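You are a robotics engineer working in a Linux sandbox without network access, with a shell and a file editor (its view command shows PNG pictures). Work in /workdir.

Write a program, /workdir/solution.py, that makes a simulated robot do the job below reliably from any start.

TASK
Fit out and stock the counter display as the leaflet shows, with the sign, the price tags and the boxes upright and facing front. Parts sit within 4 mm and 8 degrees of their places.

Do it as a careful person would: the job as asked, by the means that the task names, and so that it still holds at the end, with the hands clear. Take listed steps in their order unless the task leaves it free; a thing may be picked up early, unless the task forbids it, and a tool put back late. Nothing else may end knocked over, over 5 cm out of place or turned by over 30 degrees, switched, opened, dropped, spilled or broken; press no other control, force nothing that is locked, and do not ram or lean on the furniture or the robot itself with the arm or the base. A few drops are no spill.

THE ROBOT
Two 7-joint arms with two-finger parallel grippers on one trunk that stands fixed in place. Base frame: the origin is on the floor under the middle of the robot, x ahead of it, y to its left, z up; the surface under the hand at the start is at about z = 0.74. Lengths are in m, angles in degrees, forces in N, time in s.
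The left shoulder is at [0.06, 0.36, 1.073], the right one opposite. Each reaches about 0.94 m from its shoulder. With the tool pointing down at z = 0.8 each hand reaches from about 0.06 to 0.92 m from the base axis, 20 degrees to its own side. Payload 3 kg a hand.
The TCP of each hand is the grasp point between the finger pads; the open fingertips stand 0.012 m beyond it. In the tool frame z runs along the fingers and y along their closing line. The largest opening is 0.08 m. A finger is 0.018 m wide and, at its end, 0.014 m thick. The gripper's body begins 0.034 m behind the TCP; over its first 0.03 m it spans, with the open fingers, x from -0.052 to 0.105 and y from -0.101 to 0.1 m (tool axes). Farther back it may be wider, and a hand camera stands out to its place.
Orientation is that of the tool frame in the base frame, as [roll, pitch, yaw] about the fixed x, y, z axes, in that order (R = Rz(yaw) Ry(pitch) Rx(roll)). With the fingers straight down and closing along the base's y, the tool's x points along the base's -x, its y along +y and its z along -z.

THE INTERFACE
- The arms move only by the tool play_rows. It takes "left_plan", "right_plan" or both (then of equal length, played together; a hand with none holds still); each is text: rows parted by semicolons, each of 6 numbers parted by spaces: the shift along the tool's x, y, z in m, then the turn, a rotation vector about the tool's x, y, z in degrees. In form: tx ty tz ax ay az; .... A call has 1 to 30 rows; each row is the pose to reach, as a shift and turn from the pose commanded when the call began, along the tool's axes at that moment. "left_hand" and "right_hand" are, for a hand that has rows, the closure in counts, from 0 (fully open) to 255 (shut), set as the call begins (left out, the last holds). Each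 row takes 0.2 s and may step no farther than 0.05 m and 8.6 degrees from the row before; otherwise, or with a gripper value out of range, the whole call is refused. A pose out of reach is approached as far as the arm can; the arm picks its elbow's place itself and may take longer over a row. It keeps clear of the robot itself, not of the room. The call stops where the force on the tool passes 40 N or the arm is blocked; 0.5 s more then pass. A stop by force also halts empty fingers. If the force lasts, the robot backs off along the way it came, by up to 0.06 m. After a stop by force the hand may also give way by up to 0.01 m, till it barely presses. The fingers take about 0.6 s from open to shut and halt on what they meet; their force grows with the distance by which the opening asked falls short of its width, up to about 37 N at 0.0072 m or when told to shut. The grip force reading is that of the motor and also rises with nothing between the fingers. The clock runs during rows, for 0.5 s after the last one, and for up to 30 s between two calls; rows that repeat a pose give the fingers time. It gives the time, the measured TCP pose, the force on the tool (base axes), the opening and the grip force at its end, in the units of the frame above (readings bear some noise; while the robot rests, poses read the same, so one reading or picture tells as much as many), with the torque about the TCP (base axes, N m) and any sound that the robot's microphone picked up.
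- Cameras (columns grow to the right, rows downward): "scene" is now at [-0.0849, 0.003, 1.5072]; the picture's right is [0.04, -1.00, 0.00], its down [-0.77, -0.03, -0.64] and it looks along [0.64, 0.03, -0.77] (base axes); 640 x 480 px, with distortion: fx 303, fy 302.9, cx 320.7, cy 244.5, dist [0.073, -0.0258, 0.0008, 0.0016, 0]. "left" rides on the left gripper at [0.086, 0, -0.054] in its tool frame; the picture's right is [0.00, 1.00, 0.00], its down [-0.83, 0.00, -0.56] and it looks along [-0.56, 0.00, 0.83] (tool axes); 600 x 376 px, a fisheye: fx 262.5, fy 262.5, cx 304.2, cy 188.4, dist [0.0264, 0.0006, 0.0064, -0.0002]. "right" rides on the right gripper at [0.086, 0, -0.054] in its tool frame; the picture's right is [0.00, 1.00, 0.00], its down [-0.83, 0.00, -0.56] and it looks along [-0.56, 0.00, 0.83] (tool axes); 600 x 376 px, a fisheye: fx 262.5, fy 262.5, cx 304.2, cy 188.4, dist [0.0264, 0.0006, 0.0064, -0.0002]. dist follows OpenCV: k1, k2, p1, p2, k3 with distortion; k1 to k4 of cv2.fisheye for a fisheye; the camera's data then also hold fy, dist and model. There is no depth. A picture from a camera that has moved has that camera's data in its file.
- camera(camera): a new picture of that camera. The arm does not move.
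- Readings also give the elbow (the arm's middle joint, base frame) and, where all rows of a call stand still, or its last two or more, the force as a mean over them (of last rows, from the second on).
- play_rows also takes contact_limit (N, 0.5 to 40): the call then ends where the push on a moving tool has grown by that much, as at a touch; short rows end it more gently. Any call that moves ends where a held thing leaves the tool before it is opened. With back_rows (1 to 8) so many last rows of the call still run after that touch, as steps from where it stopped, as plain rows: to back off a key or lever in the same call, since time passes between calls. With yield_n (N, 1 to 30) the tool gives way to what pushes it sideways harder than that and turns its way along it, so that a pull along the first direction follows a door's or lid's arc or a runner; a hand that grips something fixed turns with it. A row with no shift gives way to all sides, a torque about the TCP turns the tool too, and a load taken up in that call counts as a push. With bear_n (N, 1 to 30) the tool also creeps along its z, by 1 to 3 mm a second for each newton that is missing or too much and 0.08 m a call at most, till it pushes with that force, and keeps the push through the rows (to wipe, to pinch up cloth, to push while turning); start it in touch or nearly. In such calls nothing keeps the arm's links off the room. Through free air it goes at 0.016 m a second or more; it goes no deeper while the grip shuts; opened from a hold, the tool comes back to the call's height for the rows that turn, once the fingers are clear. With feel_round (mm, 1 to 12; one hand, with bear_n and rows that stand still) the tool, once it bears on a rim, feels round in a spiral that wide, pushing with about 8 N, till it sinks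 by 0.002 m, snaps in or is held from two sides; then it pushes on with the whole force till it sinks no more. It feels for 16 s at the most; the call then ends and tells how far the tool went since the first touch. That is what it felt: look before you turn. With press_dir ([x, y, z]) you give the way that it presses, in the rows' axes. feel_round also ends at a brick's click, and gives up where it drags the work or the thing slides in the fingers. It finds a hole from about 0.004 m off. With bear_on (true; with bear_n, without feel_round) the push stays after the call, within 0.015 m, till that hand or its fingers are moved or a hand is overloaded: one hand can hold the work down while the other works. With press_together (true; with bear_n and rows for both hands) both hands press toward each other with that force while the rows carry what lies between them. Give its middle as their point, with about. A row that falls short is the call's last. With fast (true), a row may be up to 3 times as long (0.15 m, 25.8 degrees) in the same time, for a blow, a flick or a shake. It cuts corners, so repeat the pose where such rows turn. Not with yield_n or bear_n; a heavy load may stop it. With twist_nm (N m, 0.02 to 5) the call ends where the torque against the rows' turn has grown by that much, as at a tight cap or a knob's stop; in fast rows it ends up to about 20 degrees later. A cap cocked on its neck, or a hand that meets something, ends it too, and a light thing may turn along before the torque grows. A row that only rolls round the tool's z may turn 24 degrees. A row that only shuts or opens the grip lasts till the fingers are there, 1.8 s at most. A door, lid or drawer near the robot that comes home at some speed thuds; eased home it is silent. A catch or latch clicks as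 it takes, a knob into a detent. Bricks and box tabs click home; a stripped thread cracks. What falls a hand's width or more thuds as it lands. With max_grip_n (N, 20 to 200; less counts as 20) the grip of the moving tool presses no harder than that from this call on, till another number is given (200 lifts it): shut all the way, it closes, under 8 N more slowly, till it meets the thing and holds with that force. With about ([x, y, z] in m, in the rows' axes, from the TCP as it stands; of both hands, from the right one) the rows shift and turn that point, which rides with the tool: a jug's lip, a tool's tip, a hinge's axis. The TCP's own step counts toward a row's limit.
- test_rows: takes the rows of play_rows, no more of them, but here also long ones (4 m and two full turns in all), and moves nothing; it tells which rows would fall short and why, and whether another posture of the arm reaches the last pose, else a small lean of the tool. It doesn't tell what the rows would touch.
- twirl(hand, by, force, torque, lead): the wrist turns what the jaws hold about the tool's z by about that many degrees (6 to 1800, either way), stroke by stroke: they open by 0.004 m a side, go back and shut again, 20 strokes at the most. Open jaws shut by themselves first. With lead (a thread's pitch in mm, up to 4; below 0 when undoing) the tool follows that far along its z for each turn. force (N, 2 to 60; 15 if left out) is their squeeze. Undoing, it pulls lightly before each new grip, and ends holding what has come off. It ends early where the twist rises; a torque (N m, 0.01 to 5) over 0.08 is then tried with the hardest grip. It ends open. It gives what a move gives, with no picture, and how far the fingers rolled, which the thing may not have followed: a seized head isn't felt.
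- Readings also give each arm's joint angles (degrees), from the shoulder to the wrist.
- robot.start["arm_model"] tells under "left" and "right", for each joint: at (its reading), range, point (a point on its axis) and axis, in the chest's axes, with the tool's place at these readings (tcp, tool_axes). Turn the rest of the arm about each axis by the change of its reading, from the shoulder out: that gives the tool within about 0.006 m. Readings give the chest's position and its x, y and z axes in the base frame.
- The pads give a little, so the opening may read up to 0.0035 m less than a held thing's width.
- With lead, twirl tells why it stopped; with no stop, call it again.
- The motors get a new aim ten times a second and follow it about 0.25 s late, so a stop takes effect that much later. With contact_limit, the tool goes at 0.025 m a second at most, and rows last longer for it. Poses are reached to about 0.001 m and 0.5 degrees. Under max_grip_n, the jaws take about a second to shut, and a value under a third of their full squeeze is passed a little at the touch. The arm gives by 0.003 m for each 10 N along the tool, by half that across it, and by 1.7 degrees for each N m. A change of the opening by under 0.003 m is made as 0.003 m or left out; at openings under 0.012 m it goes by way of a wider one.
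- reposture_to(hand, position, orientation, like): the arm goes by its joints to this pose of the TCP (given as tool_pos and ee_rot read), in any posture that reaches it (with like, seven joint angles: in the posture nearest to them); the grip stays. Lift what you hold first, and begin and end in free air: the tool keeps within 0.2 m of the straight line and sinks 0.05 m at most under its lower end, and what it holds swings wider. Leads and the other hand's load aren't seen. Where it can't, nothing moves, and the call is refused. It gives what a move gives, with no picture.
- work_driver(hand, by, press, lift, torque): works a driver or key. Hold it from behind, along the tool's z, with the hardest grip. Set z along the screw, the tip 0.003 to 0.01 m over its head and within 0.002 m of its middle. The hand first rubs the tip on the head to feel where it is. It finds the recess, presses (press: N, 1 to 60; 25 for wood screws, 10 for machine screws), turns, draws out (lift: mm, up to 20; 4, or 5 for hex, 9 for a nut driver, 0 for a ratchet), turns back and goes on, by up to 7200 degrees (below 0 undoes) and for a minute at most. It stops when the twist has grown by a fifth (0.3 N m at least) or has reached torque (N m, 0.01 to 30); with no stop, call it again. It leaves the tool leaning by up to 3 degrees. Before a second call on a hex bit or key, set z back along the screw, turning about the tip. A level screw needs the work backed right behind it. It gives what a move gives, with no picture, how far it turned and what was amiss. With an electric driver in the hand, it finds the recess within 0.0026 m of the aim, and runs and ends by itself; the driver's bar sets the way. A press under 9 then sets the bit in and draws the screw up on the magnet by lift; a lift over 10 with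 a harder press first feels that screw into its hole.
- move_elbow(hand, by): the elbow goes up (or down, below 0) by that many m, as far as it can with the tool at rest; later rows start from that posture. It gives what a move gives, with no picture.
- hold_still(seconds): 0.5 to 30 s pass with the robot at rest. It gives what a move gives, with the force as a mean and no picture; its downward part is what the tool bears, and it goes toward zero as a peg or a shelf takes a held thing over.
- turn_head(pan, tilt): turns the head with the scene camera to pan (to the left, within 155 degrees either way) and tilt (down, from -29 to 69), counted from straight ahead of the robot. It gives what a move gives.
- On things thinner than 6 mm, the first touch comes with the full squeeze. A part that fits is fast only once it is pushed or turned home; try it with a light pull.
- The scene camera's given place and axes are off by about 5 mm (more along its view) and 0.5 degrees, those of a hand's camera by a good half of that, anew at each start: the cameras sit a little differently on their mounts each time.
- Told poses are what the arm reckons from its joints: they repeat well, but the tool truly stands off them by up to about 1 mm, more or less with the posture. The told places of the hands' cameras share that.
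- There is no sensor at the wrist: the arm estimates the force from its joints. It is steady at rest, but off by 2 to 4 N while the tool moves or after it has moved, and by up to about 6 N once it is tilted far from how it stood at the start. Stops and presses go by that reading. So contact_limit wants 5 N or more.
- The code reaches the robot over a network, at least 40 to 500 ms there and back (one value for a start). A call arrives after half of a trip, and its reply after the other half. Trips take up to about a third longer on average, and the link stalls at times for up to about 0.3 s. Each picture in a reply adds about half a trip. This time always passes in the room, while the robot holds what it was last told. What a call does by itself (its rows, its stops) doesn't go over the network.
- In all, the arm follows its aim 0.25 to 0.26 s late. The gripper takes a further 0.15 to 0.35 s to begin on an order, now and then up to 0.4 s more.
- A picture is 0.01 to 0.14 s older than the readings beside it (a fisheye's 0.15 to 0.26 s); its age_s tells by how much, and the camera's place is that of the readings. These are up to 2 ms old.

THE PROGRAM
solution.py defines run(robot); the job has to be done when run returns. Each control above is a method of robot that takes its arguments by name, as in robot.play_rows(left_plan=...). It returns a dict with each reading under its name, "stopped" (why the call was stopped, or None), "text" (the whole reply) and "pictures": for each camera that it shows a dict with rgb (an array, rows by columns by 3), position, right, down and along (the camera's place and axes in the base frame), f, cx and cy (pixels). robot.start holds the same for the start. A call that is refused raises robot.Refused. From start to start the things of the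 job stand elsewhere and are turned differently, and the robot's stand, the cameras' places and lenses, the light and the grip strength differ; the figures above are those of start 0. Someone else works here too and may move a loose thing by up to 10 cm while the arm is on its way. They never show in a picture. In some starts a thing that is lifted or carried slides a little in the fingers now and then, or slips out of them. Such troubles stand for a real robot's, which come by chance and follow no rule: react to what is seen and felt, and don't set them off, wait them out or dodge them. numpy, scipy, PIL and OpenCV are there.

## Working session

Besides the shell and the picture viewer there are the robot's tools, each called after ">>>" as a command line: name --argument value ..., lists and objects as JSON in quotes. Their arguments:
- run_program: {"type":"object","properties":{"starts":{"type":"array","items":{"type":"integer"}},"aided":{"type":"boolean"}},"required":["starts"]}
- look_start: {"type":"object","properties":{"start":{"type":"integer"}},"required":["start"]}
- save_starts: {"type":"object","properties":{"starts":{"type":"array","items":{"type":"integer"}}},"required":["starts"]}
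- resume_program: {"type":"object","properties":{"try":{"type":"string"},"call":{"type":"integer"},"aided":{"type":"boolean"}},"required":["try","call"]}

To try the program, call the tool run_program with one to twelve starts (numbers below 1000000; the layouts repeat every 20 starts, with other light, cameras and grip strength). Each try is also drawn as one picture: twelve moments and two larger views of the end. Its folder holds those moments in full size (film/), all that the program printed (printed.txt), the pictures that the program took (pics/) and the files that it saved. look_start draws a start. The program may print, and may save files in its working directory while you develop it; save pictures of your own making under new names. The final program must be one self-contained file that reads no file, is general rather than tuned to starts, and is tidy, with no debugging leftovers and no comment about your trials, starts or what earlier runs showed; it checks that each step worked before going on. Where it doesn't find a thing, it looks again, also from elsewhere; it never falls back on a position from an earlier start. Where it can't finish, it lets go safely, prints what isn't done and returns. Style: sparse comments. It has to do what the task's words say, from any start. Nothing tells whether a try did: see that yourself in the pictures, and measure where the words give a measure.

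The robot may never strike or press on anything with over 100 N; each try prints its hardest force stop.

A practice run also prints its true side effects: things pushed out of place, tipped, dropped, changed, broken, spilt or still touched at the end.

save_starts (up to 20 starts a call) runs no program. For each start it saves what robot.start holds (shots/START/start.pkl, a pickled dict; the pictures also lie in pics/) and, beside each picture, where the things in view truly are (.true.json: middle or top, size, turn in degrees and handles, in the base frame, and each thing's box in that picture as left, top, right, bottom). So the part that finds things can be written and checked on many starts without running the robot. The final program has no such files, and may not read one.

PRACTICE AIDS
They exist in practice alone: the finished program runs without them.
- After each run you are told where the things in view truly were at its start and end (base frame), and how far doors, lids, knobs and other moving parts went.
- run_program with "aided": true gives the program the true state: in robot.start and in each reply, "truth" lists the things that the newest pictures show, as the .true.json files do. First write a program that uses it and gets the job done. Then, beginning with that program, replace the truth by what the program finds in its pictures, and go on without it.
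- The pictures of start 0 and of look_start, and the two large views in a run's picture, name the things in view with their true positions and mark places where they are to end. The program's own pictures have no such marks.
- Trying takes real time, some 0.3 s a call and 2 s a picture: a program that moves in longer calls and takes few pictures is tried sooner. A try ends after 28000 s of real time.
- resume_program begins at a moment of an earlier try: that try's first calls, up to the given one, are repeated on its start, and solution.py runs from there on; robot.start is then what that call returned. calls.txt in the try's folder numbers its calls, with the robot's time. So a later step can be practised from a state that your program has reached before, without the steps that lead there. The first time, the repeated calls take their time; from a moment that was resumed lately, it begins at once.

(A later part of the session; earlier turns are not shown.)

```bash
cd /workdir && cat src/p4_body.py && cat src/p5_room.py
```

```text
# ---------------------------------------------------------------- moving and looking

class Setback(Exception):
    """A step went wrong; another attempt may still succeed."""


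def twist(T):
    """The tool's turn about the vertical, in degrees from DOWN."""
    M = T @ DOWN
    return np.arctan2(M[1, 0] - M[0, 1], M[0, 0] + M[1, 1]) / DEG


def paced(path, stride, swing=7 * DEG):
    """Poses along a path, a stride or a swing apart at most, easing in and out."""
    steps = [offset(A, B) for A, B in zip(path, path[1:])]
    effort = np.cumsum([0] + [max(norm(d[:3]) / stride, norm(d[3:]) / swing) + 1e-9 for d in steps])
    if effort[-1] > 3 and stride > 0.01:
        shares = np.r_[0.3, 0.7, np.ones(int(np.ceil(effort[-1])) - 2), 0.7, 0.3]
    else:
        shares = np.ones(int(np.ceil(effort[-1])))
    marks = np.interp(np.cumsum(shares) / shares.sum() * effort[-1], effort, np.arange(len(path)))
    return [path[k] @ nudge(steps[k] * (m - k)) for m, k in zip(marks, np.minimum(marks.astype(int), len(steps) - 1))]


class Body:
    """The robot's controls in terms of poses."""

    def __init__(self, robot):
        self.robot, self.reading = robot, robot.start
        self.arms = {hand: Arm(robot.start, hand) for hand in HANDS}
        self.mounts = {hand: np.eye(4) for hand in HANDS}
        self.biases = {hand: np.zeros(3) for hand in HANDS}
        self.whites = {}
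        self.lenses = {hand: View(robot.start['pictures'][hand], hand=hand, opening=OPEN) for hand in HANDS}

    def call(self, control, **arguments):
        try:
            self.reading = {**self.reading, **getattr(self.robot, control)(**arguments)}
        except self.robot.Refused as refusal:
            raise Setback(f'{control} was refused ({refusal})')
        return self.reading

    def tool(self, hand):
        """The tool's pose, in agreement with the told place of its camera."""
        R = Rotation.from_euler('xyz', self.reading[hand + '_ee_rot'], degrees=True).as_matrix()
        return frame(self.reading[hand + '_tool_pos'] + self.biases[hand], R)

    def opening(self, hand):
        return self.reading[hand + '_opening']

    def look(self, camera):
        picture = self.call('camera', camera=camera)['pictures'][camera]
        if camera == 'scene':
            return View(picture)
        view = View(picture, self.mounts[camera], self.whites.get(camera), camera, self.opening(camera))
        self.biases[camera] += 0.4 * (view.tool - self.tool(camera))[:3, 3].clip(-1.5 * MM, 1.5 * MM)
        return view

    def play(self, hand, poses, opening=None, rest=2, **options):
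        """Goes through the poses and rests; tells why the move was stopped, or None."""
        poses = list(poses) + [poses[-1]] * rest
        if opening is not None:
            options[hand + '_hand'] = int(round(255 * np.clip(1 - opening / OPEN, 0, 1)))
        for chunk in np.array_split(poses, int(np.ceil(len(poses) / 22))):
            rows = [offset(self.tool(hand), T) / [1, 1, 1, DEG, DEG, DEG] for T in chunk]
            options[hand + '_plan'] = '; '.join(' '.join(f'{x:.5f}' for x in row) for row in rows)
            if self.call('play_rows', **options)['stopped']:
                return self.reading['stopped']
            if differ(self.tool(hand), chunk[-1], 15, 5):
                return f'the {hand} arm fell short'
        return None

    def follow(self, hand, path, stride):
        stopped = self.play(hand, paced(path, stride))
        if stopped:
            raise Setback(stopped)

    def line(self, hand, *poses, stride=0.01):
        self.follow(hand, [self.tool(hand), *poses], stride)

    def settle(self, hand, pose):
        for _ in range(3):
            if not differ(self.tool(hand), pose, 0.35, 0.2):
                break
            self.line(hand, pose)

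    def feel(self, hand, pose, limit, stride=2.5 * MM):
        """Creeps toward pose until a touch; tells how far short it stopped."""
        self.play(hand, paced([self.tool(hand), pose], stride), rest=1, contact_limit=limit)
        return norm(self.tool(hand)[:3, 3] - pose[:3, 3])

    def grip(self, hand, opening):
        self.play(hand, [self.tool(hand)], opening, rest=5)

    def reaches(self, hand, pose):
        return self.arms[hand].strain(pose[None])[0] < RULED_OUT

    def route(self, hand, goal, obstacles, load):
        """A path to goal by way of the joints, no higher than the obstacles ask."""
        arm, start, best = self.arms[hand], self.tool(hand), None
        for height in (0, 0.9, 0.95, 1.0, 1.05, 1.1, 1.15, 1.2):
            ups = [raised(T, max(height - T[2, 3], 0)) for T in (start, goal)]
            stops = arm.solve(np.array([start, blend(start, ups[0], 0.5), *ups, blend(goal, ups[1], 0.5), goal]))[0]
            q = np.concatenate([np.linspace(a, b, int(abs(b - a).max() / (2 * DEG)) + 2) for a, b in zip(stops, stops[1:])])
            path = arm.forward(q)[0]
            gap = clearance(path, hand_solids(self.opening(hand)), obstacles)
            if load:
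                gap = np.minimum(gap, clearance(path @ load.pose, [load._replace(pose=np.eye(4))], obstacles))
            gone = np.cumsum(np.r_[0, norm(np.diff(path[:, :3, 3], axis=0), axis=1)])
            wanted = np.minimum(np.minimum(gap[0] + 0.15 * gone, gap[-1] + 0.15 * (gone[-1] - gone)), 0.025)
            lack = (wanted - gap).max()
            if best is None or lack < best[0] - 1 * MM:
                best = lack, [start, *path[1:-1], goal], gap.min() - min(gap[0], gap[-1], 0)
            if lack < 2 * MM:
                break
        if best[2] < -1 * MM:
            raise Setback('there is no free way')
        return best[1]

    def travel(self, hand, goal, obstacles, load=None):
        """Moves through free air, holding load (a solid in the tool's frame) if there is one."""
        self.follow(hand, self.route(hand, goal, obstacles, load), 0.042)

    def untwist(self, hand):
        """Brings a drifted elbow back up; call it in free air."""
        if abs(self.reading[hand + '_joint angles'][2]) > 25:
            like = self.arms[hand].solve(self.tool(hand)[None])[0][0] / DEG
            with suppress(Setback):
                self.call('reposture_to', hand=hand, position=list(self.reading[hand + '_tool_pos']),
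                          orientation=list(self.reading[hand + '_ee_rot']), like=like.tolist())

    def vantages(self, hand, centre, points, distance, yaw, asides, obstacles, shun):
        """Tool poses from which the camera sees the points, preferably not from the eye shun, as (cost, pose)."""
        poses, costs = [], []
        for dyaw, tilt, slant, aside, far in product([0, 180] + both([25, 50, 90, 135]), (0, 15, -15, -30),
                                                     (23, 35), asides, (1, 1.3)):
            T = turn('z', yaw + dyaw) @ turn('y', tilt) @ DOWN
            ray = unit(np.array([-np.sin(slant * DEG), aside, np.cos(slant * DEG)]))
            poses.append(shift(*centre) @ T @ shift(*(-far * distance * ray - CAMERA[:3, 3])))
            costs.append(abs(dyaw) / 60 + abs(tilt) / 20 + (slant - 23) / 20 + 3 * (far - 1) + 0.5 * asides.index(aside))
        poses = np.array(poses)
        costs = costs + self.arms[hand].strain(poses) + tightness(clearance(poses, hand_solids(OPEN), obstacles), 50, 20)
        if shun is not None:
            costs += 6 * ramp(norm((poses @ CAMERA)[:, :3, 3] - shun, axis=1), 0.12, 0.04)
        lens, found = self.lenses[hand], []
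        for k in np.argsort(costs)[:40]:
            if costs[k] < min([RULED_OUT] + [cost for cost, _ in found]):
                lens.pose = poses[k] @ CAMERA
                found.append((costs[k] + 10 * (1 - lens.shows(points, obstacles).mean()), poses[k]))
        return found


# ---------------------------------------------------------------- what is where

PARK = {'left': shift(0.32, 0.62, 1.15) @ DOWN, 'right': shift(0.32, -0.62, 1.15) @ DOWN}
FURNITURE = [block(0, 2000, -1500, 1500, 700, 748), block(1040, 2000, -1500, 1500, 700, 2000)]
RASTER = grid((400, 680), (0, 250, -250, 500, -500), [TABLE / MM + 30])
GROUPS = ((RED,), (GREEN,), (SILVER,), (BOX,), (SIGN, DIVIDER, *TAGS.values()))


def rim_points(thing):
    a, b, c = np.array(thing.kind.half) / MM
    return apply(thing.pose, grid(np.linspace(-a, a, 5), both([b + 1]), [12 if thing.kind.form == 'roll' else c + 1]))


def overlap(a, b):
    return clearance(a.pose[None], [Solid(np.eye(4), np.array(a.kind.half) * [0.9, 0.6, 0.6])], [b.solid])[0] < 0


class Room:
    """What is known of the things on the table, and the ways to find out more."""

    def __init__(self, body, kit):
        self.body, self.kit = body, kit
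        self.display, self.fixtures, self.rack, self.things = None, list(FURNITURE), [], []
        self.dropped = {}

    def obstacles(self, but=None):
        display = [] if self.display is None else placed(self.display, DISPLAY)
        rack = self.rack if but and but.toppled else []
        return self.fixtures + display + rack + [t.solid for t in self.things if t is not but]

    def blockers(self, thing):
        return self.obstacles(thing) + (holder(thing) if thing.kind.form == 'plate' and not thing.toppled else [])

    def missing(self, kind):
        return self.kit.count(kind) - sum(t.kind == kind for t in self.things)

    def on_display(self, pose):
        return (abs(apply(inv(self.display), pose[:3, 3]))[:2] < BASE[0].half[:2]).all()

    def park(self, hand):
        if differ(self.body.tool(hand), PARK[hand], 20, 10):
            self.body.travel(hand, PARK[hand], self.obstacles())
            self.body.untwist(hand)

    def go(self, hand, pose):
        self.park(other(hand))
        self.body.travel(hand, pose, self.obstacles())

    def overviews(self):
        """Pictures of the table from the head, with the hands out of the way."""
        for pan in (0, 25, -25):
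            for hand in HANDS:
                self.park(hand)
            self.body.call('turn_head', pan=pan, tilt=50)
            yield self.body.look('scene')

    def look_at(self, centre, points, distance, hands=HANDS, yaw=0, asides=(0,), shun=None):
        body = self.body
        choices = [(cost + 2 * norm(centre - body.arms[hand].points[0]), hand, pose) for hand in hands
                   for cost, pose in body.vantages(hand, centre, points, distance, yaw, asides, self.obstacles(), shun)]
        if not choices:
            raise Setback('there is no place to look from')
        _, hand, pose = min(choices, key=lambda c: c[0])
        self.go(hand, pose)
        body.untwist(hand)
        if body.opening(hand) < OPEN - 4 * MM:
            body.grip(hand, OPEN)
        return body.look(hand)

    def look_closely(self, thing, hands, yaw, shun=None):
        """A picture of one thing from above and, unless it is a roll, a little from its front."""
        front = np.sign((turn('z', yaw) @ DOWN)[:3, 1] @ thing.pose[:3, 1]) or 1
        asides = {'plate': (0.4, -0.4), 'box': (0.5, -0.5), 'roll': (0, 0.3, -0.3)}[thing.kind.form]
        top = raised(thing.pose, thing.kind.half[2] * 0.7)[:3, 3]
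        distance = 0.155 + 0.7 * thing.kind.half[0]
        return self.look_at(top, rim_points(thing), distance, hands, yaw, [a * front for a in asides], shun)

    def survey(self):
        scene = next(self.overviews())
        for _, pose in spot_leaflet(scene)[:1]:
            self.fixtures += placed(pose, [LEAFLET._replace(half=LEAFLET.half + 0.015)])
        for kind in (SIGN, DIVIDER, BOX, SILVER, RED, GREEN):
            self.things += self.glimpse(scene, kind)[:self.missing(kind)]
        self.find_display(scene)
        for kinds in GROUPS:
            rough = [t for t in self.things if t.kind in kinds]
            if rough:
                centre = np.median([t.pose[:3, 3] for t in rough], 0) - np.array([0.03, 0, 0.02]) * (SIGN in kinds)
                points = np.concatenate([rim_points(t) for t in rough])
                view = self.look_at(centre, np.r_[[centre], points[norm(points - centre, axis=1) < 0.3]], 0.33)
                self.things = [t for t in self.things if t not in rough]
                for kind in kinds:
                    self.detect(view, kind, centre, 0.28)
        dev('survey', self)  #DEV
        for kinds in GROUPS[::-1]:
            clues = [t.pose[:3, 3] for t in self.things if t.kind in kinds]
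            for kind in kinds:
                while self.missing(kind) and self.search(kind, clues and [np.mean(clues, 0)]):
                    pass
        self.rack = [s for t in self.things if t.kind.form == 'plate' for s in holder(t)]

    def find_display(self, *scenes):
        """Measures the display, and with it the hand cameras; what stands on it moves along with it."""
        riders = [] if self.display is None else [(t, inv(self.display) @ t.pose) for t in self.things if self.on_display(t.pose)]
        points = grid((-220, -110, 0, 110, 220), (-150, 0, 150), [120])

        def assume(pose):
            self.display = pose
            for thing, seat in riders:
                thing.pose = pose @ seat

        for scene in chain(scenes, self.overviews()):
            for _, rough in spot_display(scene)[:2]:
                assume(rough)
                views = [self.look_at(apply(rough, (0, 0, 0.05)), apply(rough, points), 0.31, [hand], side * yaw)
                         for hand, side in zip(HANDS, (1, -1)) for yaw in (20, -45, -110)]
                for _, pose in spot_display(views[1], rough)[:1]:
                    assume(pose)
                fit, mounts = calibrate(views, self.display, [t.solid for t in self.things])
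                dev('calibrated', self, fit)  #DEV
                if fit.support > 0.5:
                    assume(fit.pose)
                    self.body.mounts = mounts
                    self.body.whites = {h: np.median([v.white for v in views if v.hand == h], 0) for h in HANDS}
                    return
        raise Setback('the display was not found')

    def glimpse(self, scene, kind):
        """Rough places of things of this kind that aren't known yet."""
        found = [Thing(kind, pose) for _, pose in spot(scene, kind, (0.55, 0, footing(kind)), 0.8, 4 * MM)]
        return [t for t in found if not any(known.kind == kind and overlap(t, known) for known in self.things)]

    def detect(self, view, kind, centre, extent):
        """Adds the missing things of this kind that the picture shows; tells whether there were any."""
        found, before = [], len(self.things)
        for score, pose in spot(view, kind, (*centre[:2], footing(kind)), extent, 2 * MM):
            thing = Thing(kind, pose)
            fit = fit_thing([view], thing, self.blockers(thing), spread(10, 10, 0.3, 0, 0, 5))
            in_sight = view.shows(rim_points(thing), self.obstacles()).mean() > 0.45
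            if in_sight and fit.support > max(0.55, 0.22 / score) and fit.count > 15:
                away = fit.pose[0, 1 if kind.form == 'plate' else 0] > 0
                found.append((score * fit.support, Thing(kind, fit.pose @ turn('z', 0 if away else 180))))
        for _, thing in sorted(found, key=lambda f: -f[0]):
            if self.missing(kind) and not any(overlap(thing, known) for known in self.things):
                self.things.append(thing)
        return len(self.things) > before

    def scan(self, kind, centre, yaw):
        with suppress(Setback):
            view = self.look_at(centre, centre + grid((-100, 0, 100), (-100, 0, 100), [40]), 0.3, yaw=yaw)
            dev('note', self, 'scan', kind.name, str(centre.round(2)))  #DEV
            return self.detect(view, kind, centre, 0.28)
        return False

    def hunt(self, kind, origin):
        """Looks from three sides for a plate that fell from origin, however it lies; tells whether it turned up."""
        ceiling = TABLE + (0.13 if self.on_display(origin) else 0.03)
        centre, first = np.r_[origin[:2, 3], (TABLE + ceiling) / 2], RANDOM.uniform(-20, 20)
        points = centre + grid((-60, 0, 60), (-60, 0, 60), [20])
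        views = [self.look_at(centre, points, 0.24, yaw=first + yaw) for yaw in (0, 100, -100)]
        things = [Thing(kind, pose) for pose in spot_fallen(views, kind, origin, ceiling)]
        starts = shift(z=-8 * MM), shift(z=-18 * MM)
        fits = [refit(views, thing, self.blockers(thing), spread(5, 5, 5, 8, 5, 5), starts) for thing in things]
        fit = max(enumerate(fits), key=lambda f: f[1].support + 0.3 * f[1].ends - 0.01 * f[0])[1]
        thing = Thing(kind, fit.pose)
        dev('hunt', self, views[0], thing, fit)  #DEV
        if not thing.toppled and any(self.detect(view, kind, centre, 0.1) for view in views):
            return True
        if kind in TAGS.values() and thing.toppled:
            upside_down = any(faces_backward(view, thing, self.blockers(thing)) for view in views)
        else:
            upside_down = thing.pose[2, 2] < 0
        thing.pose = thing.pose @ turn('x', 180 * upside_down)
        known = any(t.kind == kind and overlap(t, thing) for t in self.things)
        if fit.support > 0.7 and fit.ends > 0.55 and fit.count > 60 and not known:
            self.things.append(thing)
        return thing in self.things

    def search(self, kind, clues=()):
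        """Looks from one place after another for a missing thing; tells whether it turned up."""
        with suppress(Setback):
            if kind in self.dropped and self.hunt(kind, self.dropped[kind]):
                return True
        glimpses = (t.pose[:3, 3] for scene in self.overviews() for t in self.glimpse(scene, kind)[:2])
        spots = chain(product(clues, (60, -60, 0)), ((centre, 0) for centre in chain(glimpses, RASTER)))
        return any(self.scan(kind, centre, yaw) for centre, yaw in spots)

    def recover(self, thing, last_seen):
        self.things.remove(thing)
        if thing.kind.form == 'plate':
            self.dropped[thing.kind] = last_seen
        self.search(thing.kind, [np.r_[last_seen[:2, 3], footing(thing.kind)]])

    def confirm(self, thing, hands, yaw):
        """Corrects a thing's pose by a close look, or by two where one leaves doubt; tells whether it is there."""
        views, blockers = [self.look_closely(thing, hands, yaw)], self.blockers(thing)
        least = 0.42 if thing.kind.form == 'roll' else 0.55
        fit = fit_thing(views, thing, blockers, spread(4, 4, 0.5, 0, 0.5, 3))
        dev('measure', self, views[0], thing, fit)  #DEV
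        if fit.support < least + 0.15 or fit.ends < 0.5 or differ(thing.pose, fit.pose, 2.8, 3):
            views.append(self.look_closely(thing, HANDS, yaw, views[0].eye))
            flat = Thing(thing.kind, raised(level(thing.pose), -abs(thing.pose[2, 0]) * thing.kind.half[0]))
            fit = refit(views, thing if thing.toppled else flat, blockers, spread(6, 6, 0.5, 0, 0.3, 4))
            if fit.support < 0.8:
                tips = [tipped(thing.kind, end, degrees) for end in (-1, 1) for degrees in (4, 8, 13, 19)]
                raked = refit(views, flat, blockers, spread(6, 6, 3, 2, 3, 4), tips)
                if raked.support > fit.support + 0.12 and raked.pose[2, 3] > flat.pose[2, 3] - 1.5 * MM:
                    fit = raked
            dev('again', self, views[1], thing, fit)  #DEV
        if fit.support < least or fit.ends < 0.4:
            self.recover(thing, thing.pose)
            return False
        thing.pose = fit.pose
        if thing.kind.form != 'roll' and thing.kind != DIVIDER:
            if any(faces_backward(view, thing, blockers) for view in views):
                dev('note', self, 'BACKWARD')  #DEV
                thing.pose = thing.pose @ turn('x' if thing.toppled else 'z', 180)
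        return True
```

```bash
cd /workdir && cat src/p2_vision.py
```

```text
# ---------------------------------------------------------------- pictures

def ramp(x, zero, one):
    return np.clip((x - zero) / (one - zero), 0, 1)


def white_point(rgb):
    """The colour of the bright grey surfaces in a picture."""
    px = rgb[::3, ::3].reshape(-1, 3).astype(float)
    px = px[(px.max(1) > 60) & (px.max(1) < 245)]
    tint = np.ones(3)
    for limit in (0.35, 0.2, 0.12):
        q = px / tint
        grey = px[1 - q.min(1) / q.max(1) < limit]
        if len(grey) < 50:
            return np.full(3, 170.0)
        grey = grey[grey.sum(1) >= np.median(grey.sum(1))]
        tint = np.median(grey / grey.mean(1, keepdims=True), 0)
    return tint * np.percentile(grey.mean(1), 70)


# Hue from and to in degrees, and the saturations at which the colour begins and is sure.
HUES = {'red': (-15, 20, 0.25, 0.42), 'orange': (27, 41.5, 0.72, 0.85), 'yellow': (41, 60, 0.3, 0.45),
        'green': (72, 165, 0.22, 0.38), 'blue': (200, 245, 0.25, 0.42), 'wood': (22, 40, 0.18, 0.32)}


class View:
    """A picture with its camera."""

    def __init__(self, picture, mount=np.eye(4), white=None, hand=None, opening=None):
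        self.hand, self.opening = hand, opening
        u, _, v = np.linalg.svd(np.array([picture['right'], picture['down'], picture['along']], float).T)
        self.told = frame(picture['position'], u @ v)
        self.pose, self.tool = self.told @ mount, self.told @ inv(CAMERA)
        self.focal = np.array([picture['f'], picture.get('fy', picture['f'])])
        self.centre = np.array([picture['cx'], picture['cy']])
        self.dist = np.array(picture['dist'], float)
        self.fisheye = picture['model'] == 'fisheye'
        self.white = white_point(picture['rgb']) if white is None else white
        self.rgb = cv2.GaussianBlur((picture['rgb'] / self.white).astype(np.float32), (0, 0), 0.6)
        self.hsv = cv2.cvtColor(self.rgb, cv2.COLOR_RGB2HSV)
        self.colours = {}
        self.usable = np.zeros(self.rgb.shape[:2], np.uint8)
        self.usable[3:-3, 3:-3] = 1
        if self.fisheye:
            rows, cols = np.indices(self.usable.shape)
            self.usable[np.hypot(cols - self.centre[0], rows - self.centre[1]) > 1.06 * self.focal[0]] = 0
        self.in_frame = self.usable.copy()
        if hand:
            self.cover(placed(self.tool, fingers(opening) + PALM))

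    @property
    def eye(self):
        return self.pose[:3, 3]

    def project(self, P):
        q = (P - self.eye) @ self.pose[:3, :3]
        k = self.dist
        if self.fisheye:
            r = np.hypot(q[..., 0], q[..., 1]) + 1e-12
            t = np.arctan2(r, q[..., 2])
            xy = q[..., :2] * (t * np.polyval([*k[::-1], 1], np.minimum(t * t, 2.5)) / r)[..., None]
        else:
            x, y = np.moveaxis(q[..., :2] / np.maximum(q[..., 2:], 1e-3), -1, 0)
            r2 = np.minimum(x * x + y * y, 2.5)
            grow = np.polyval([k[4], k[1], k[0], 1], r2)
            xy = np.stack([x * grow + 2 * k[2] * x * y + k[3] * (r2 + 2 * x * x),
                           y * grow + 2 * k[3] * x * y + k[2] * (r2 + 2 * y * y)], -1)
        return xy * self.focal + self.centre

    def cover(self, solids, margin=2.5 * MM):
        """Marks the pixels that these solids fill as unusable."""
        corners = np.array(list(product((-1, 0, 1), repeat=3)))
        for s in solids:
            size = s.half + margin
            pieces = int(size.max() / 0.008) + 1
            along = np.eye(3)[size.argmax()] * size / pieces
            for k in range(1 - pieces, pieces, 2):
                uv = self.project(apply(s.pose, corners * (size - along * (pieces - 1)) + k * along))
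                cv2.fillConvexPoly(self.usable, cv2.convexHull(uv.clip(-2000, 2000).round().astype(np.int32)), 0)

    def sample(self, image, uv):
        return map_coordinates(image, [uv[..., 1], uv[..., 0]], order=1)

    def shows(self, P, solids=(), mask=None):
        mask = np.float32(self.usable if mask is None else mask)
        return (self.sample(mask, self.project(P)) > 0.99) & ~hidden(P, self.eye, solids)

    def colour(self, name):
        """How surely each pixel has this colour, from 0 to 1."""
        if name not in self.colours:
            self.colours[name] = self.classify(name)
        return self.colours[name]

    def classify(self, name):
        hue, sat, value = np.moveaxis(self.hsv, -1, 0)
        if name == 'dark':
            return ramp(value / (cv2.morphologyEx(value, cv2.MORPH_CLOSE, np.ones((21, 21))) + 0.02), 0.75, 0.5)
        if name == 'print':
            return ramp(cv2.blur(abs(value - cv2.blur(value, (3, 3))), (5, 5)), 0.006, 0.016)
        if name == 'text':
            return np.minimum(4 * cv2.blur(self.colour('dark') * ramp(sat, 0.35, 0.2), (9, 9)), 1)
        if name in ('white', 'silver'):
            return np.maximum(ramp(sat, 0.27, 0.15) * ramp(value, 0.25, 0.4), self.colour('blue'))
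        first, last, faint, strong = HUES[name]
        hue = (hue + 60) % 360 - 60
        found = ramp(hue, first - 2, first + 2) * ramp(hue, last + 2, last - 2) * ramp(sat, faint, strong)
        if name == 'wood':
            found = found * ramp(sat, 0.88, 0.78)
        return found * ramp(value, 0.08, 0.16)


def hidden(P, eye, solids):
    """Which of the points lie behind one of the solids."""
    out = np.zeros(len(P), bool)
    for s in solids:
        back = inv(s.pose)
        p, half = apply(back, P), s.half - 0.4 * MM
        d = apply(back, eye) - p + 1e-12
        a, b = (-half - p) / d, (half - p) / d
        enter, leave = np.minimum(a, b).max(1).clip(0, 1), np.maximum(a, b).min(1).clip(0, 1)
        hit = enter < leave
        if s.round:
            t = np.clip(-(p * d)[:, 1:].sum(1) / (d * d)[:, 1:].sum(1), enter, leave)
            hit &= norm((p + t[:, None] * d)[:, 1:], axis=1) < half[1]
        out |= hit
    return out


# ---------------------------------------------------------------- fitting models to edges

def outline(solid, eye, creases=()):
    """Points on a solid's outline and on its creases along these axes, with their tangents and outward normals."""
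    e, half, axes = apply(inv(solid.pose), eye), solid.half, np.eye(3)
    step = max(norm(np.maximum(abs(e) - half, 0)) / 70, 0.7 * MM)
    parts = []

    def line(middle, axis, normal):
        n = max(int(2 * half[axis] / step), 2)
        along = np.linspace(-1, 1, n) * max(half[axis] - 0.6 * step, 0.2 * half[axis])
        parts.append([middle + np.outer(along, axes[axis]), np.tile(axes[axis], (n, 1)), np.tile(normal, (n, 1))])

    def radial(angle):
        return np.stack([0 * angle, np.cos(angle), np.sin(angle)], -1)

    if solid.round:
        facing, span = np.arctan2(e[2], e[1]), np.arccos(min(half[1] / norm(e[1:]), 1))
        out = radial(np.arange(-np.pi, np.pi, step / half[1]))
        for s in (-1, 1):
            line(half[1] * radial(facing + s * span), 0, radial(facing + s * span))
            rim = s * (half[0] - BEVEL) * axes[0] + (half[1] - BEVEL) * out
            outward, endward = ((e - rim) * out).sum(1), s * (e - rim)[:, 0]
            normal = unit(abs(endward)[:, None] * out + abs(outward)[:, None] * s * axes[0])
            parts.append([x[outward * endward < 0] for x in (rim + BEVEL * normal, np.cross(axes[0], out), normal)])
    else:
        for a, sb, sc in product(range(3), (-1, 1), (-1, 1)):
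            b, c = (a + 1) % 3, (a + 2) % 3
            faces = int(sb * e[b] > half[b]) + int(sc * e[c] > half[c])
            normal = sb * axes[b] + sc * axes[c]
            if faces == 1 or (faces == 2 and a in creases):
                line(normal * half, a, normal)
    if not parts:
        return np.zeros((3, 0, 3))
    P, tangent, normal = (np.concatenate(x) for x in zip(*parts))
    return apply(solid.pose, P), tangent @ solid.pose[:3, :3].T, normal @ solid.pose[:3, :3].T


# Model points; the pixels they move outward per metre; the pixels to the edge found; its weight.
Edges = namedtuple('Edges', 'P slope miss weight')


def find_edges(view, solids, blockers, reach, style, creases=(), mask=None):
    """Seeks the solids' outline within reach pixels. The style is 'dark', 'light' or the solids' colour."""
    P, tangent, normal = (np.concatenate(x) for x in zip(*[outline(s, view.eye, creases) for s in solids]))
    # A white plate's top may merge with what lies behind it, but never with the duller faces under it.
    lit = (style == 'white') & (normal[:, 2] > 0.5) & (P[:, 2] < view.eye[2] - 0.05)
    normal[lit, 2] = 0
    uv = view.project(P)
    jac = np.stack([(view.project(P + 1e-5 * a) - uv) / 1e-5 for a in np.eye(3)], -1)
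    along = np.einsum('nij,nj->ni', jac, tangent)
    across = unit(along)[:, ::-1] * [1, -1]
    slope = np.einsum('ni,nij->nj', across, jac)
    side = np.where((slope * normal).sum(1, keepdims=True) < 0, -1, 1)
    keep = view.shows(P, blockers, mask) & (norm(along, axis=1) > 0.3 * norm(slope, axis=1))
    P, uv, lit, across, slope = P[keep], uv[keep], lit[keep], (across * side)[keep], (slope * side)[keep]
    if not len(P):
        return Edges(P, slope, np.zeros(0), np.zeros(0))

    s = np.arange(-reach - 1.5, reach + 1.51, 0.25)
    probes = uv[:, None] + s[:, None] * across[:, None]
    r, g, b = (gaussian_filter1d(view.sample(view.rgb[..., c], probes), 2, order=1) * 4 for c in range(3))
    light, trust = (r + g + b) / 3, np.ones(r.shape)
    if style in ('dark', 'light'):
        strength = light if style == 'dark' else abs(light)
    else:
        strength = np.sqrt((r - g) ** 2 + ((r + g) / 2 - b) ** 2 + (0.6 * light) ** 2)
        trust = ramp(gaussian_filter1d(view.sample(view.colour(style), probes), 5, order=1) * 4, 0.08, 0.02)
        trust[lit] *= light[lit] < 0
    left, mid, right = strength[:, 4:-6], strength[:, 5:-5], strength[:, 6:-4]
    peaks = np.where((mid >= left) & (mid > right), mid * trust[:, 5:-5], 0)
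    best = np.arange(len(P)), (peaks * np.exp(-0.5 * (s[5:-5] / reach) ** 2)).argmax(1)
    bend = np.minimum(left[best] - 2 * mid[best] + right[best], -1e-9)
    miss = s[5:-5][best[1]] + 0.25 * np.clip(0.5 * (left[best] - right[best]) / bend, -1, 1)
    return Edges(P, slope, miss, ramp(peaks[best], 0.015, 0.06))


def leverage(edges, T):
    """How the edge points move in the picture with a small shift and turn of frame T."""
    return np.c_[edges.slope @ T[:3, :3], np.cross(edges.P - T[:3, 3], edges.slope) @ T[:3, :3]]


def robust_step(J, miss, weight, sigma, drift, scale):
    """A Gauss-Newton step that heeds the prior, from which the values have drifted so far."""
    step = np.zeros(len(sigma))
    for width in (3 * scale, 1.5 * scale, scale, scale):
        w = weight / (1 + ((miss - J @ step) / width) ** 2) ** 2 / 1.5 ** 2
        H = J.T @ (J * w[:, None]) + np.diag(sigma ** -2.0)
        step = np.linalg.solve(H, J.T @ (w * miss) - drift / sigma ** 2)
    return step


def spread(x, y, z, roll, pitch, yaw):
    return np.maximum([x * MM, y * MM, z * MM, roll * DEG, pitch * DEG, yaw * DEG], 1e-6)


# The pose; the share of the visible outline that met an edge; how many points did; that share at the ends.
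Fit = namedtuple('Fit', 'pose support count ends')


def fit_pose(edges_at, start, sigma, reaches):
    pose, sigma, fringe = start, np.r_[sigma, 0.4], 0.0
    for reach in reaches:
        edges = edges_at(pose, reach)
        J = np.c_[leverage(edges, pose), np.ones(len(edges.P))]
        drift = np.r_[offset(start, pose), 0]
        step = robust_step(J, edges.miss, edges.weight, sigma, drift, reach / 2.5)
        pose, fringe = pose @ nudge(step), step[6]
    met = (abs(edges.miss - J @ step) < 1.0) & (edges.weight > 0.3)
    ends = abs(unit(edges.slope) @ pose[:3, 0]) > 0.4
    return Fit(pose, met.sum() / max(len(met), 1), met.sum(), (met[ends].sum() + 1) / (ends.sum() + 1))


def join(edge_sets):
    return Edges(*(np.concatenate(x) for x in zip(*edge_sets)))


def fit_thing(views, thing, blockers, sigma, reaches=(5, 4, 3, 2, 2)):
    creases = {BOX: (0, 1, 2), TAGS['white']: (0,)}.get(thing.kind, ())

    def edges_at(pose, reach):
        solid = thing.solid._replace(pose=pose)
        return join([find_edges(v, [solid], blockers, reach, thing.kind.colour, creases) for v in views])
    return fit_pose(edges_at, thing.pose, sigma, reaches)


def refit(views, thing, blockers, sigma, starts=(shift(-6 * MM), shift(6 * MM))):
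    """The best of the fits from the thing's pose and from the other starts, which are given in its frame."""
    fits = [fit_thing(views, Thing(thing.kind, thing.pose @ T), blockers, sigma) for T in (np.eye(4), *starts)]
    return max(fits, key=lambda fit: fit.support + 0.01 * (fit is fits[0]))


def display_edges(view, pose, blockers, reach):
    blockers = placed(pose, DISPLAY) + blockers
    return join([find_edges(view, placed(pose, HOLDERS + BASE), blockers, reach, 'dark'),
                 find_edges(view, placed(pose, TIERS + WALLS), blockers, reach, 'light')])


def fit_display(view, pose, blockers, focus):
    """The display's pose in this picture, judged mostly by its edges near the point focus."""
    def edges_at(T, reach):
        edges = display_edges(view, T, blockers, reach)
        return edges._replace(weight=edges.weight * (1 + 5 * ramp(norm(edges.P - focus, axis=1), 0.09, 0.04)))
    return fit_pose(edges_at, pose, spread(1.5, 1.5, 0.4, 0, 0, 0.2), (5, 3, 2, 1.5))


def calibrate(views, pose, blockers):
    """Fits the display's pose and the hand cameras' mounts to the display's and the finger pads' edges."""
    sigma = np.r_[spread(30, 30, 0.2, 0, 0, 5), np.tile(spread(2.5, 2.5, 4, 0.3, 0.3, 0.3), 2),
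                  np.full(3 * len(views), 0.5 * MM), 0.4]
    x = np.zeros(len(sigma))
    for reach in (10, 7, 5, 3, 2, 1.5, 1.5):
        rows, found = [], []
        for n, view in enumerate(views):
            m, own = 6 + 6 * HANDS.index(view.hand), 18 + 3 * n
            view.pose = frame(x[own:own + 3]) @ view.told @ nudge(x[m:m + 6])
            seen = display_edges(view, pose @ nudge(x), blockers, reach)
            tips = placed(frame(x[own:own + 3]) @ view.tool, pads(view.opening))
            tips = find_edges(view, tips, [], 1.5 * reach, 'dark', mask=view.in_frame)
            edges, k = join([seen, tips._replace(weight=tips.weight * (reach < 6))]), len(seen.P)
            J = np.zeros((len(edges.P), len(x)))
            J[:, m:m + 6], J[:, -1] = -leverage(edges, view.pose), 1
            J[:k, :6], J[:k, own:own + 3] = leverage(seen, pose @ nudge(x)), -seen.slope
            rows.append(J)
            found.append(edges)
        J, edges = np.concatenate(rows), join(found)
        step = robust_step(J, edges.miss, edges.weight, sigma, x, reach / 2.5)
        x[:-1] += step[:-1]
    met = (abs(edges.miss - J @ step) < 1.0) & (edges.weight > 0.3)
    mounts = {hand: nudge(x[6 + 6 * i:]) for i, hand in enumerate(HANDS)}
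    return Fit(pose @ nudge(x), met.mean(), met.sum(), 1), mounts


# ---------------------------------------------------------------- prints and held things

def detail(image, blur):
    return cv2.GaussianBlur(image, (0, 0), blur) - cv2.GaussianBlur(image, (0, 0), 2.5 * blur)


def faces_backward(view, thing, blockers):
    """Whether the picture shows that the thing's printed front is on its +y side."""
    a, b, c = np.array(thing.kind.half) / MM
    eye, along = apply(inv(thing.pose), view.eye), np.linspace(-0.7, 0.7, 40) * a
    heights = (0.55, 0.85) if thing.kind == BOX else (-0.2, 0.65)
    face = apply(thing.pose, grid(along, [np.sign(eye[1]) * b], np.linspace(*heights, 20) * c))
    if abs(eye[1]) - b * MM < (0.25 if thing.kind == BOX else 0.15) * norm(eye) or view.shows(face, blockers).mean() < 0.9:
        return False

    def colours(P):
        return [view.sample(view.rgb[..., k], view.project(P)).reshape(40, -1) + 0.03 for k in range(3)]

    red, green, blue = colours(face)
    if thing.kind == BOX:
        top = colours(apply(thing.pose, grid(along, np.linspace(-0.8, 0.8, 9) * b, [c])))
        printed = ramp(np.median(green / red) / np.median(top[1] / top[0]), 1.02, 1.15)
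    else:
        printed = ramp(abs(detail(np.log(red + green + (3 if thing.kind == SIGN else 1) * blue), 0.8)).mean(), 0.013, 0.022)
    return printed == (eye[1] > 0)


def fit_held_plate(view, kind, grip, sigma):
    """Fits a plate that is seen edge-on between the fingers; its sides tell only its sideways place."""
    hand, side = placed(view.tool, fingers(view.opening) + PALM), view.tool[:3, 1]

    def edges_at(T, reach):
        edges = find_edges(view, [Thing(kind, T @ inv(grip)).solid], hand, reach, kind.colour, mask=view.in_frame)
        across = abs(unit(edges.slope) @ side) > 0.7
        slope = np.where(across[:, None], np.outer(edges.slope @ side, side), edges.slope)
        return edges._replace(slope=slope, weight=edges.weight * np.where(across, 0.3, 1))
    return inv(fit_pose(edges_at, view.tool, sigma, (14, 9, 5, 3, 2)).pose @ inv(grip)) @ view.tool


def slide(before, after, kind, grip):
    """How a held box or roll has moved in the tool's frame between two pictures, and how well its print matched."""
    a, b, c = np.array(kind.half) / MM
    ends = grid((-a, a), *[np.arange(-0.8 * b, 0.8 * b, 1.2)] * 2)
    top = grid(np.arange(3 - a, a - 3, 1.2), np.arange(-0.65 * b, 0.65 * b, 1.2), [c])
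    if kind.form == 'roll':
        top[:, 2] = np.sqrt(top[:, 2] ** 2 - top[:, 1] ** 2)
    held = Thing(kind, inv(grip) @ turn('x', np.arctan2(grip[1, 2], -grip[2, 2]) / DEG))
    P = apply(held.pose, np.r_[ends[norm(ends[:, 1:], axis=1) < 0.8 * b * MM], top])
    P = P[before.shows(apply(before.tool, P), placed(before.tool, [held.solid])) & (P[:, 0] > -0.015)]

    def print_at(view, blur, Q):
        red, green, blue = np.moveaxis(view.rgb.clip(0.03, 1.1), -1, 0)
        layers = np.log(red + green + blue), 3 * (red - green) / (red + green + blue)
        uv = view.project(apply(view.tool, Q))
        return np.concatenate([view.sample(np.tanh(4 * detail(layer, blur)), uv) for layer in layers], -1)

    best = np.array([0, 4, 0])
    for blur, count, size in ((6, 2500, 1), (4, 1000, 0.6), (3, 400, 0.25), (1.5, 300, 0.1), (1.5, 200, 0.03)):
        interest = abs(print_at(before, blur, P)).reshape(2, -1).sum(0) + 0.05
        Q = P[RANDOM.choice(len(P), 400, p=interest / interest.sum())]
        X = np.r_[[best, 0 * best], best + RANDOM.normal(size=(count, 3)) * size * [5, 7, 5]]
        moves = np.array([nudge([x * MM, 0, z * MM, 0, pitch * DEG, 0]) for x, z, pitch in X])
        match = unit(print_at(after, blur, Q @ moves[:, :3, :3].transpose(0, 2, 1) + moves[:, None, :3, 3]))
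        match = match @ unit(print_at(before, blur, Q))
        k = (match - 0.01 * norm(X, axis=1)).argmax()
        best = X[k]
    return moves[k], match[k]


# ---------------------------------------------------------------- searching by colour

def sweep(view, probes, centre, extent, cell, yaws):
    """Scores level poses about centre by probes of (image, points that should be lit in it); best first."""
    n = int(extent / cell)
    pad = int(max(norm(points[:, :2], axis=1).max() for _, points in probes) / cell) + 1
    ticks = np.arange(-n - pad, n + pad + 1) * cell
    x, y = np.meshgrid(centre[0] + ticks, centre[1] + ticks, indexing='ij')
    score, pixels = np.ones((len(yaws), 2 * n + 1, 2 * n + 1), np.float32), {}
    for image, points in probes:
        image, layers = np.float32(np.where(view.usable, image, 0.3)), {}
        for z in set(points[:, 2]):
            if z not in pixels:
                pixels[z] = view.project(np.dstack([x, y, np.full(x.shape, centre[2] + z)])).astype(np.float32)
            layers[z] = cv2.remap(image, pixels[z], None, cv2.INTER_LINEAR, borderValue=0.3)
        for plane, yaw in zip(score, yaws):
            cells = np.round(apply(turn('z', yaw), points)[:, :2] / cell).astype(int) + pad
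            total = np.zeros_like(plane)
            for (i, j), z in zip(cells, points[:, 2]):
                total += layers[z][i:i + 2 * n + 1, j:j + 2 * n + 1]
            plane *= total / len(points)
    score = np.array([cv2.GaussianBlur(plane, (0, 0), 0.7) for plane in score])
    best, which, found = score.max(0), score.argmax(0), []
    x, y = x[pad:-pad, pad:-pad], y[pad:-pad, pad:-pad]
    length = norm(probes[0][1][:, :2], axis=1).max()
    while len(found) < 8 and best.max() > 0.15:
        p = np.unravel_index(best.argmax(), best.shape)
        pose = shift(x[p], y[p], centre[2]) @ turn('z', yaws[which[p]])
        found.append((best[p], pose))
        local = abs(np.dstack([x - x[p], y - y[p]]) @ pose[:2, :2])
        best[(local[..., 0] < 1.7 * length) & (local[..., 1] < 0.035)] = 0
    return found


def grid(xs, ys, zs):
    return np.array(list(product(xs, ys, zs)), float) * MM


def both(values):
    return [s * v for v in values for s in (-1, 1)]


def spot_display(view, near=None):
    """Likely poses of the display, from its dark holders on light tiers."""
    dark = view.colour('dark')
    bars = [apply(s.pose, np.outer(np.linspace(-0.8, 0.8, 7), s.half * (s.half == s.half.max())) + s.half * [0, 0, 0.6])
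            for s in HOLDERS]
    floors = [grid(both([25, 70, 120, 170, 205]), [y - 45, y - 25, y + 25, y + 45], [z]) for y, z in (LOWER, UPPER)]
    probes = [(dark, np.concatenate(bars).round(4)), (view.colour('white') * (1 - dark), np.concatenate(floors))]
    if near is None:
        return sweep(view, probes, (0.65, 0, TABLE), 0.45, 4 * MM, np.arange(0, 360, 3))
    return sweep(view, probes, near[:3, 3], 0.05, 2 * MM, heading(near) + np.arange(-6, 6.1, 1))


def colour_probes(view, kind, gap):
    """What a thing of this kind should look like, gap mm inside and outside its outline."""
    a, b, c = np.array(kind.half) / MM
    own, along = view.colour(kind.colour), np.linspace(gap - a, a - gap, 9)
    if kind.form == 'plate':
        face = grid(along, [0], [c - 1.5 * gap, c / 2, 0])
        around = np.r_[grid(both([a + gap]), [0], [0, c / 2, c - gap]), grid(along[1::2], [0], [c + 3 * gap])]
        if kind in (SIGN, DIVIDER):
            return [(own, face), (1 - own, around)]
        wood = np.maximum(view.colour('wood'), view.colour('orange'))
        rim = np.r_[grid(along, [0], [c]), grid(both([a - 1.5]), [0], [0, c / 2])]
        board = grid(along[::2], both([16]), [-c])
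        return [(cv2.dilate(own, np.ones((2, 2))), rim), (1 - wood, face), (wood, around[:6]), (np.maximum(wood, 0.4), np.r_[around[6:], board])]
    if kind.form == 'box':
        around = np.r_[grid(along[::2], both([b + 12]), [c]), grid(both([a + 2 * gap]), [-12, 0, 12], [c])]
        return [(own, grid(along, [gap - b, 0, b - gap], [c])), (1 - 0.7 * own, around)]
    inside = grid(both([15, 45, 75, a - gap] if kind == SILVER else [60, 75, a - gap]), [gap + 2 - b, 0, b - gap - 2], [8])
    around = np.r_[grid(along[::2], both([b + gap + 3]), [0]), grid(both([a + 2 * gap]), [-10, 0, 10], [18])]
    if kind == SILVER:
        return [(own, inside), (0.6 + 0.4 * view.colour('print'), inside), (np.maximum(view.colour('wood'), 0.7 - 0.7 * own), around)]
    return [(own, inside), (1 - own, around)]


def footing(kind):
    """Height of a thing's middle in the rack or on a tray."""
    return TABLE + kind.half[2] + (10 * MM if kind.form == 'plate' else 3.8 * MM)


def spot(view, kind, centre, extent, cell):
    """Likely poses of things of this kind that stand at the height of centre, best first."""
    return sweep(view, colour_probes(view, kind, 1.5 * cell / MM), centre, extent, cell, np.arange(0, 180, 3))


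def spot_fallen(views, kind, origin, ceiling):
    """Likely poses, at any tilt, of a plate that fell from origin and whose lowest point lies under ceiling."""
    a, _, c = np.array(kind.half) / MM
    row, column = np.linspace(-0.8, 0.8, 5) * a, np.linspace(-0.6, 0.6, 3) * c
    parts = (np.r_[grid(row, [0], both([c - 2])), grid(both([a - 2]), [0], column)], grid(row, [0], [-0.75 * c]),
             grid(row / 3, [0], [0.15 * c]), grid(row, [0], both([c + 6])), grid(both([a + 6]), [0], column))

    def poses(X):
        R = turns('yxz', X[:, 3:])
        return level(origin) @ frames(X[:, :3] * MM + np.outer(abs(R[:, 2]) @ kind.half + TABLE - origin[2, 3], [0, 0, 1]), R)

    def score(view, T):
        own = np.where(view.usable, cv2.dilate(view.colour(kind.colour), np.ones((2, 2))), 0.3)
        uv = [view.project(P @ T[:, :3, :3].transpose(0, 2, 1) + T[:, None, :3, 3]) for P in parts]
        rim, foot, middle, over, beside = (view.sample(own, p).mean(1) for p in uv)
        text = view.sample(view.colour('text'), uv[2]).mean(1)
        front = (((view.eye - T[:, :3, 3]) * T[:, :3, 1]).sum(1) < 0) & (kind in TAGS.values())
        return (np.prod(0.1 + np.array([rim, foot, np.where(front, text, middle * (1 - text))]), 0)
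                * np.sqrt((1.1 - over) * (1.1 - beside)))

    low, high = np.array([[-400, -400, 0, -25, -130, -70], [400, 400, (ceiling - TABLE) / MM, 25, 130, 70]])
    X = RANDOM.uniform(low, high, (60000, 6))
    X[:, [0, 1, 3, 5]] = RANDOM.normal(size=(len(X), 4)) * [35, 50, 5, 15]
    for size in (1, 0.7, 0.5, 0.3, 0.2):
        X = X[np.argsort(-np.prod([score(view, poses(X)) for view in views], 0))]
        distinct = np.unique(np.round(X[:, [0, 1, 4]] / 25), axis=0, return_index=True)[1]
        best = X[np.sort(distinct)[:int(100 * size)]]
        X = np.repeat(best, 80, 0)
        X = np.r_[best, (X + RANDOM.normal(size=X.shape) * size * [6, 6, 5, 4, 10, 5]).clip(low, high)]
    return poses(best[:8])


def holder(thing):
    """The slotted holder round a standing plate's foot."""
    a, _, c = np.array(thing.kind.half) / MM
    return placed(thing.pose, [block(-a - 5, a + 5, -5.7, 5.7, -c - 1, (30 if thing.kind == SIGN else 15) - c)])


def spot_leaflet(view):
    """The leaflet on its stand: a leaning printed sheet, brighter than what lies behind it."""
    busy = view.colour('print')
    paper = ramp(cv2.dilate(view.hsv[..., 2], np.ones((3, 3))), 0.75, 0.95) * view.colour('white')
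    sheet = grid(np.linspace(-190, 190, 9), [0], np.linspace(-120, 120, 7))
    rim, around = (np.r_[grid(np.linspace(-200, 200, 9), [0], [149 + k]), grid(both([210 + k]), [0], [0, 60, 120])]
                   for k in (-10, 22))
    probes = [(image, apply(LEAFLET.pose, P).round(3)) for image, P in ((busy, sheet), (paper, rim), (1 - busy, around))]
    return sweep(view, probes, (0.85, 0, TABLE), 0.8, 6 * MM, np.arange(-135, -44, 3))
```

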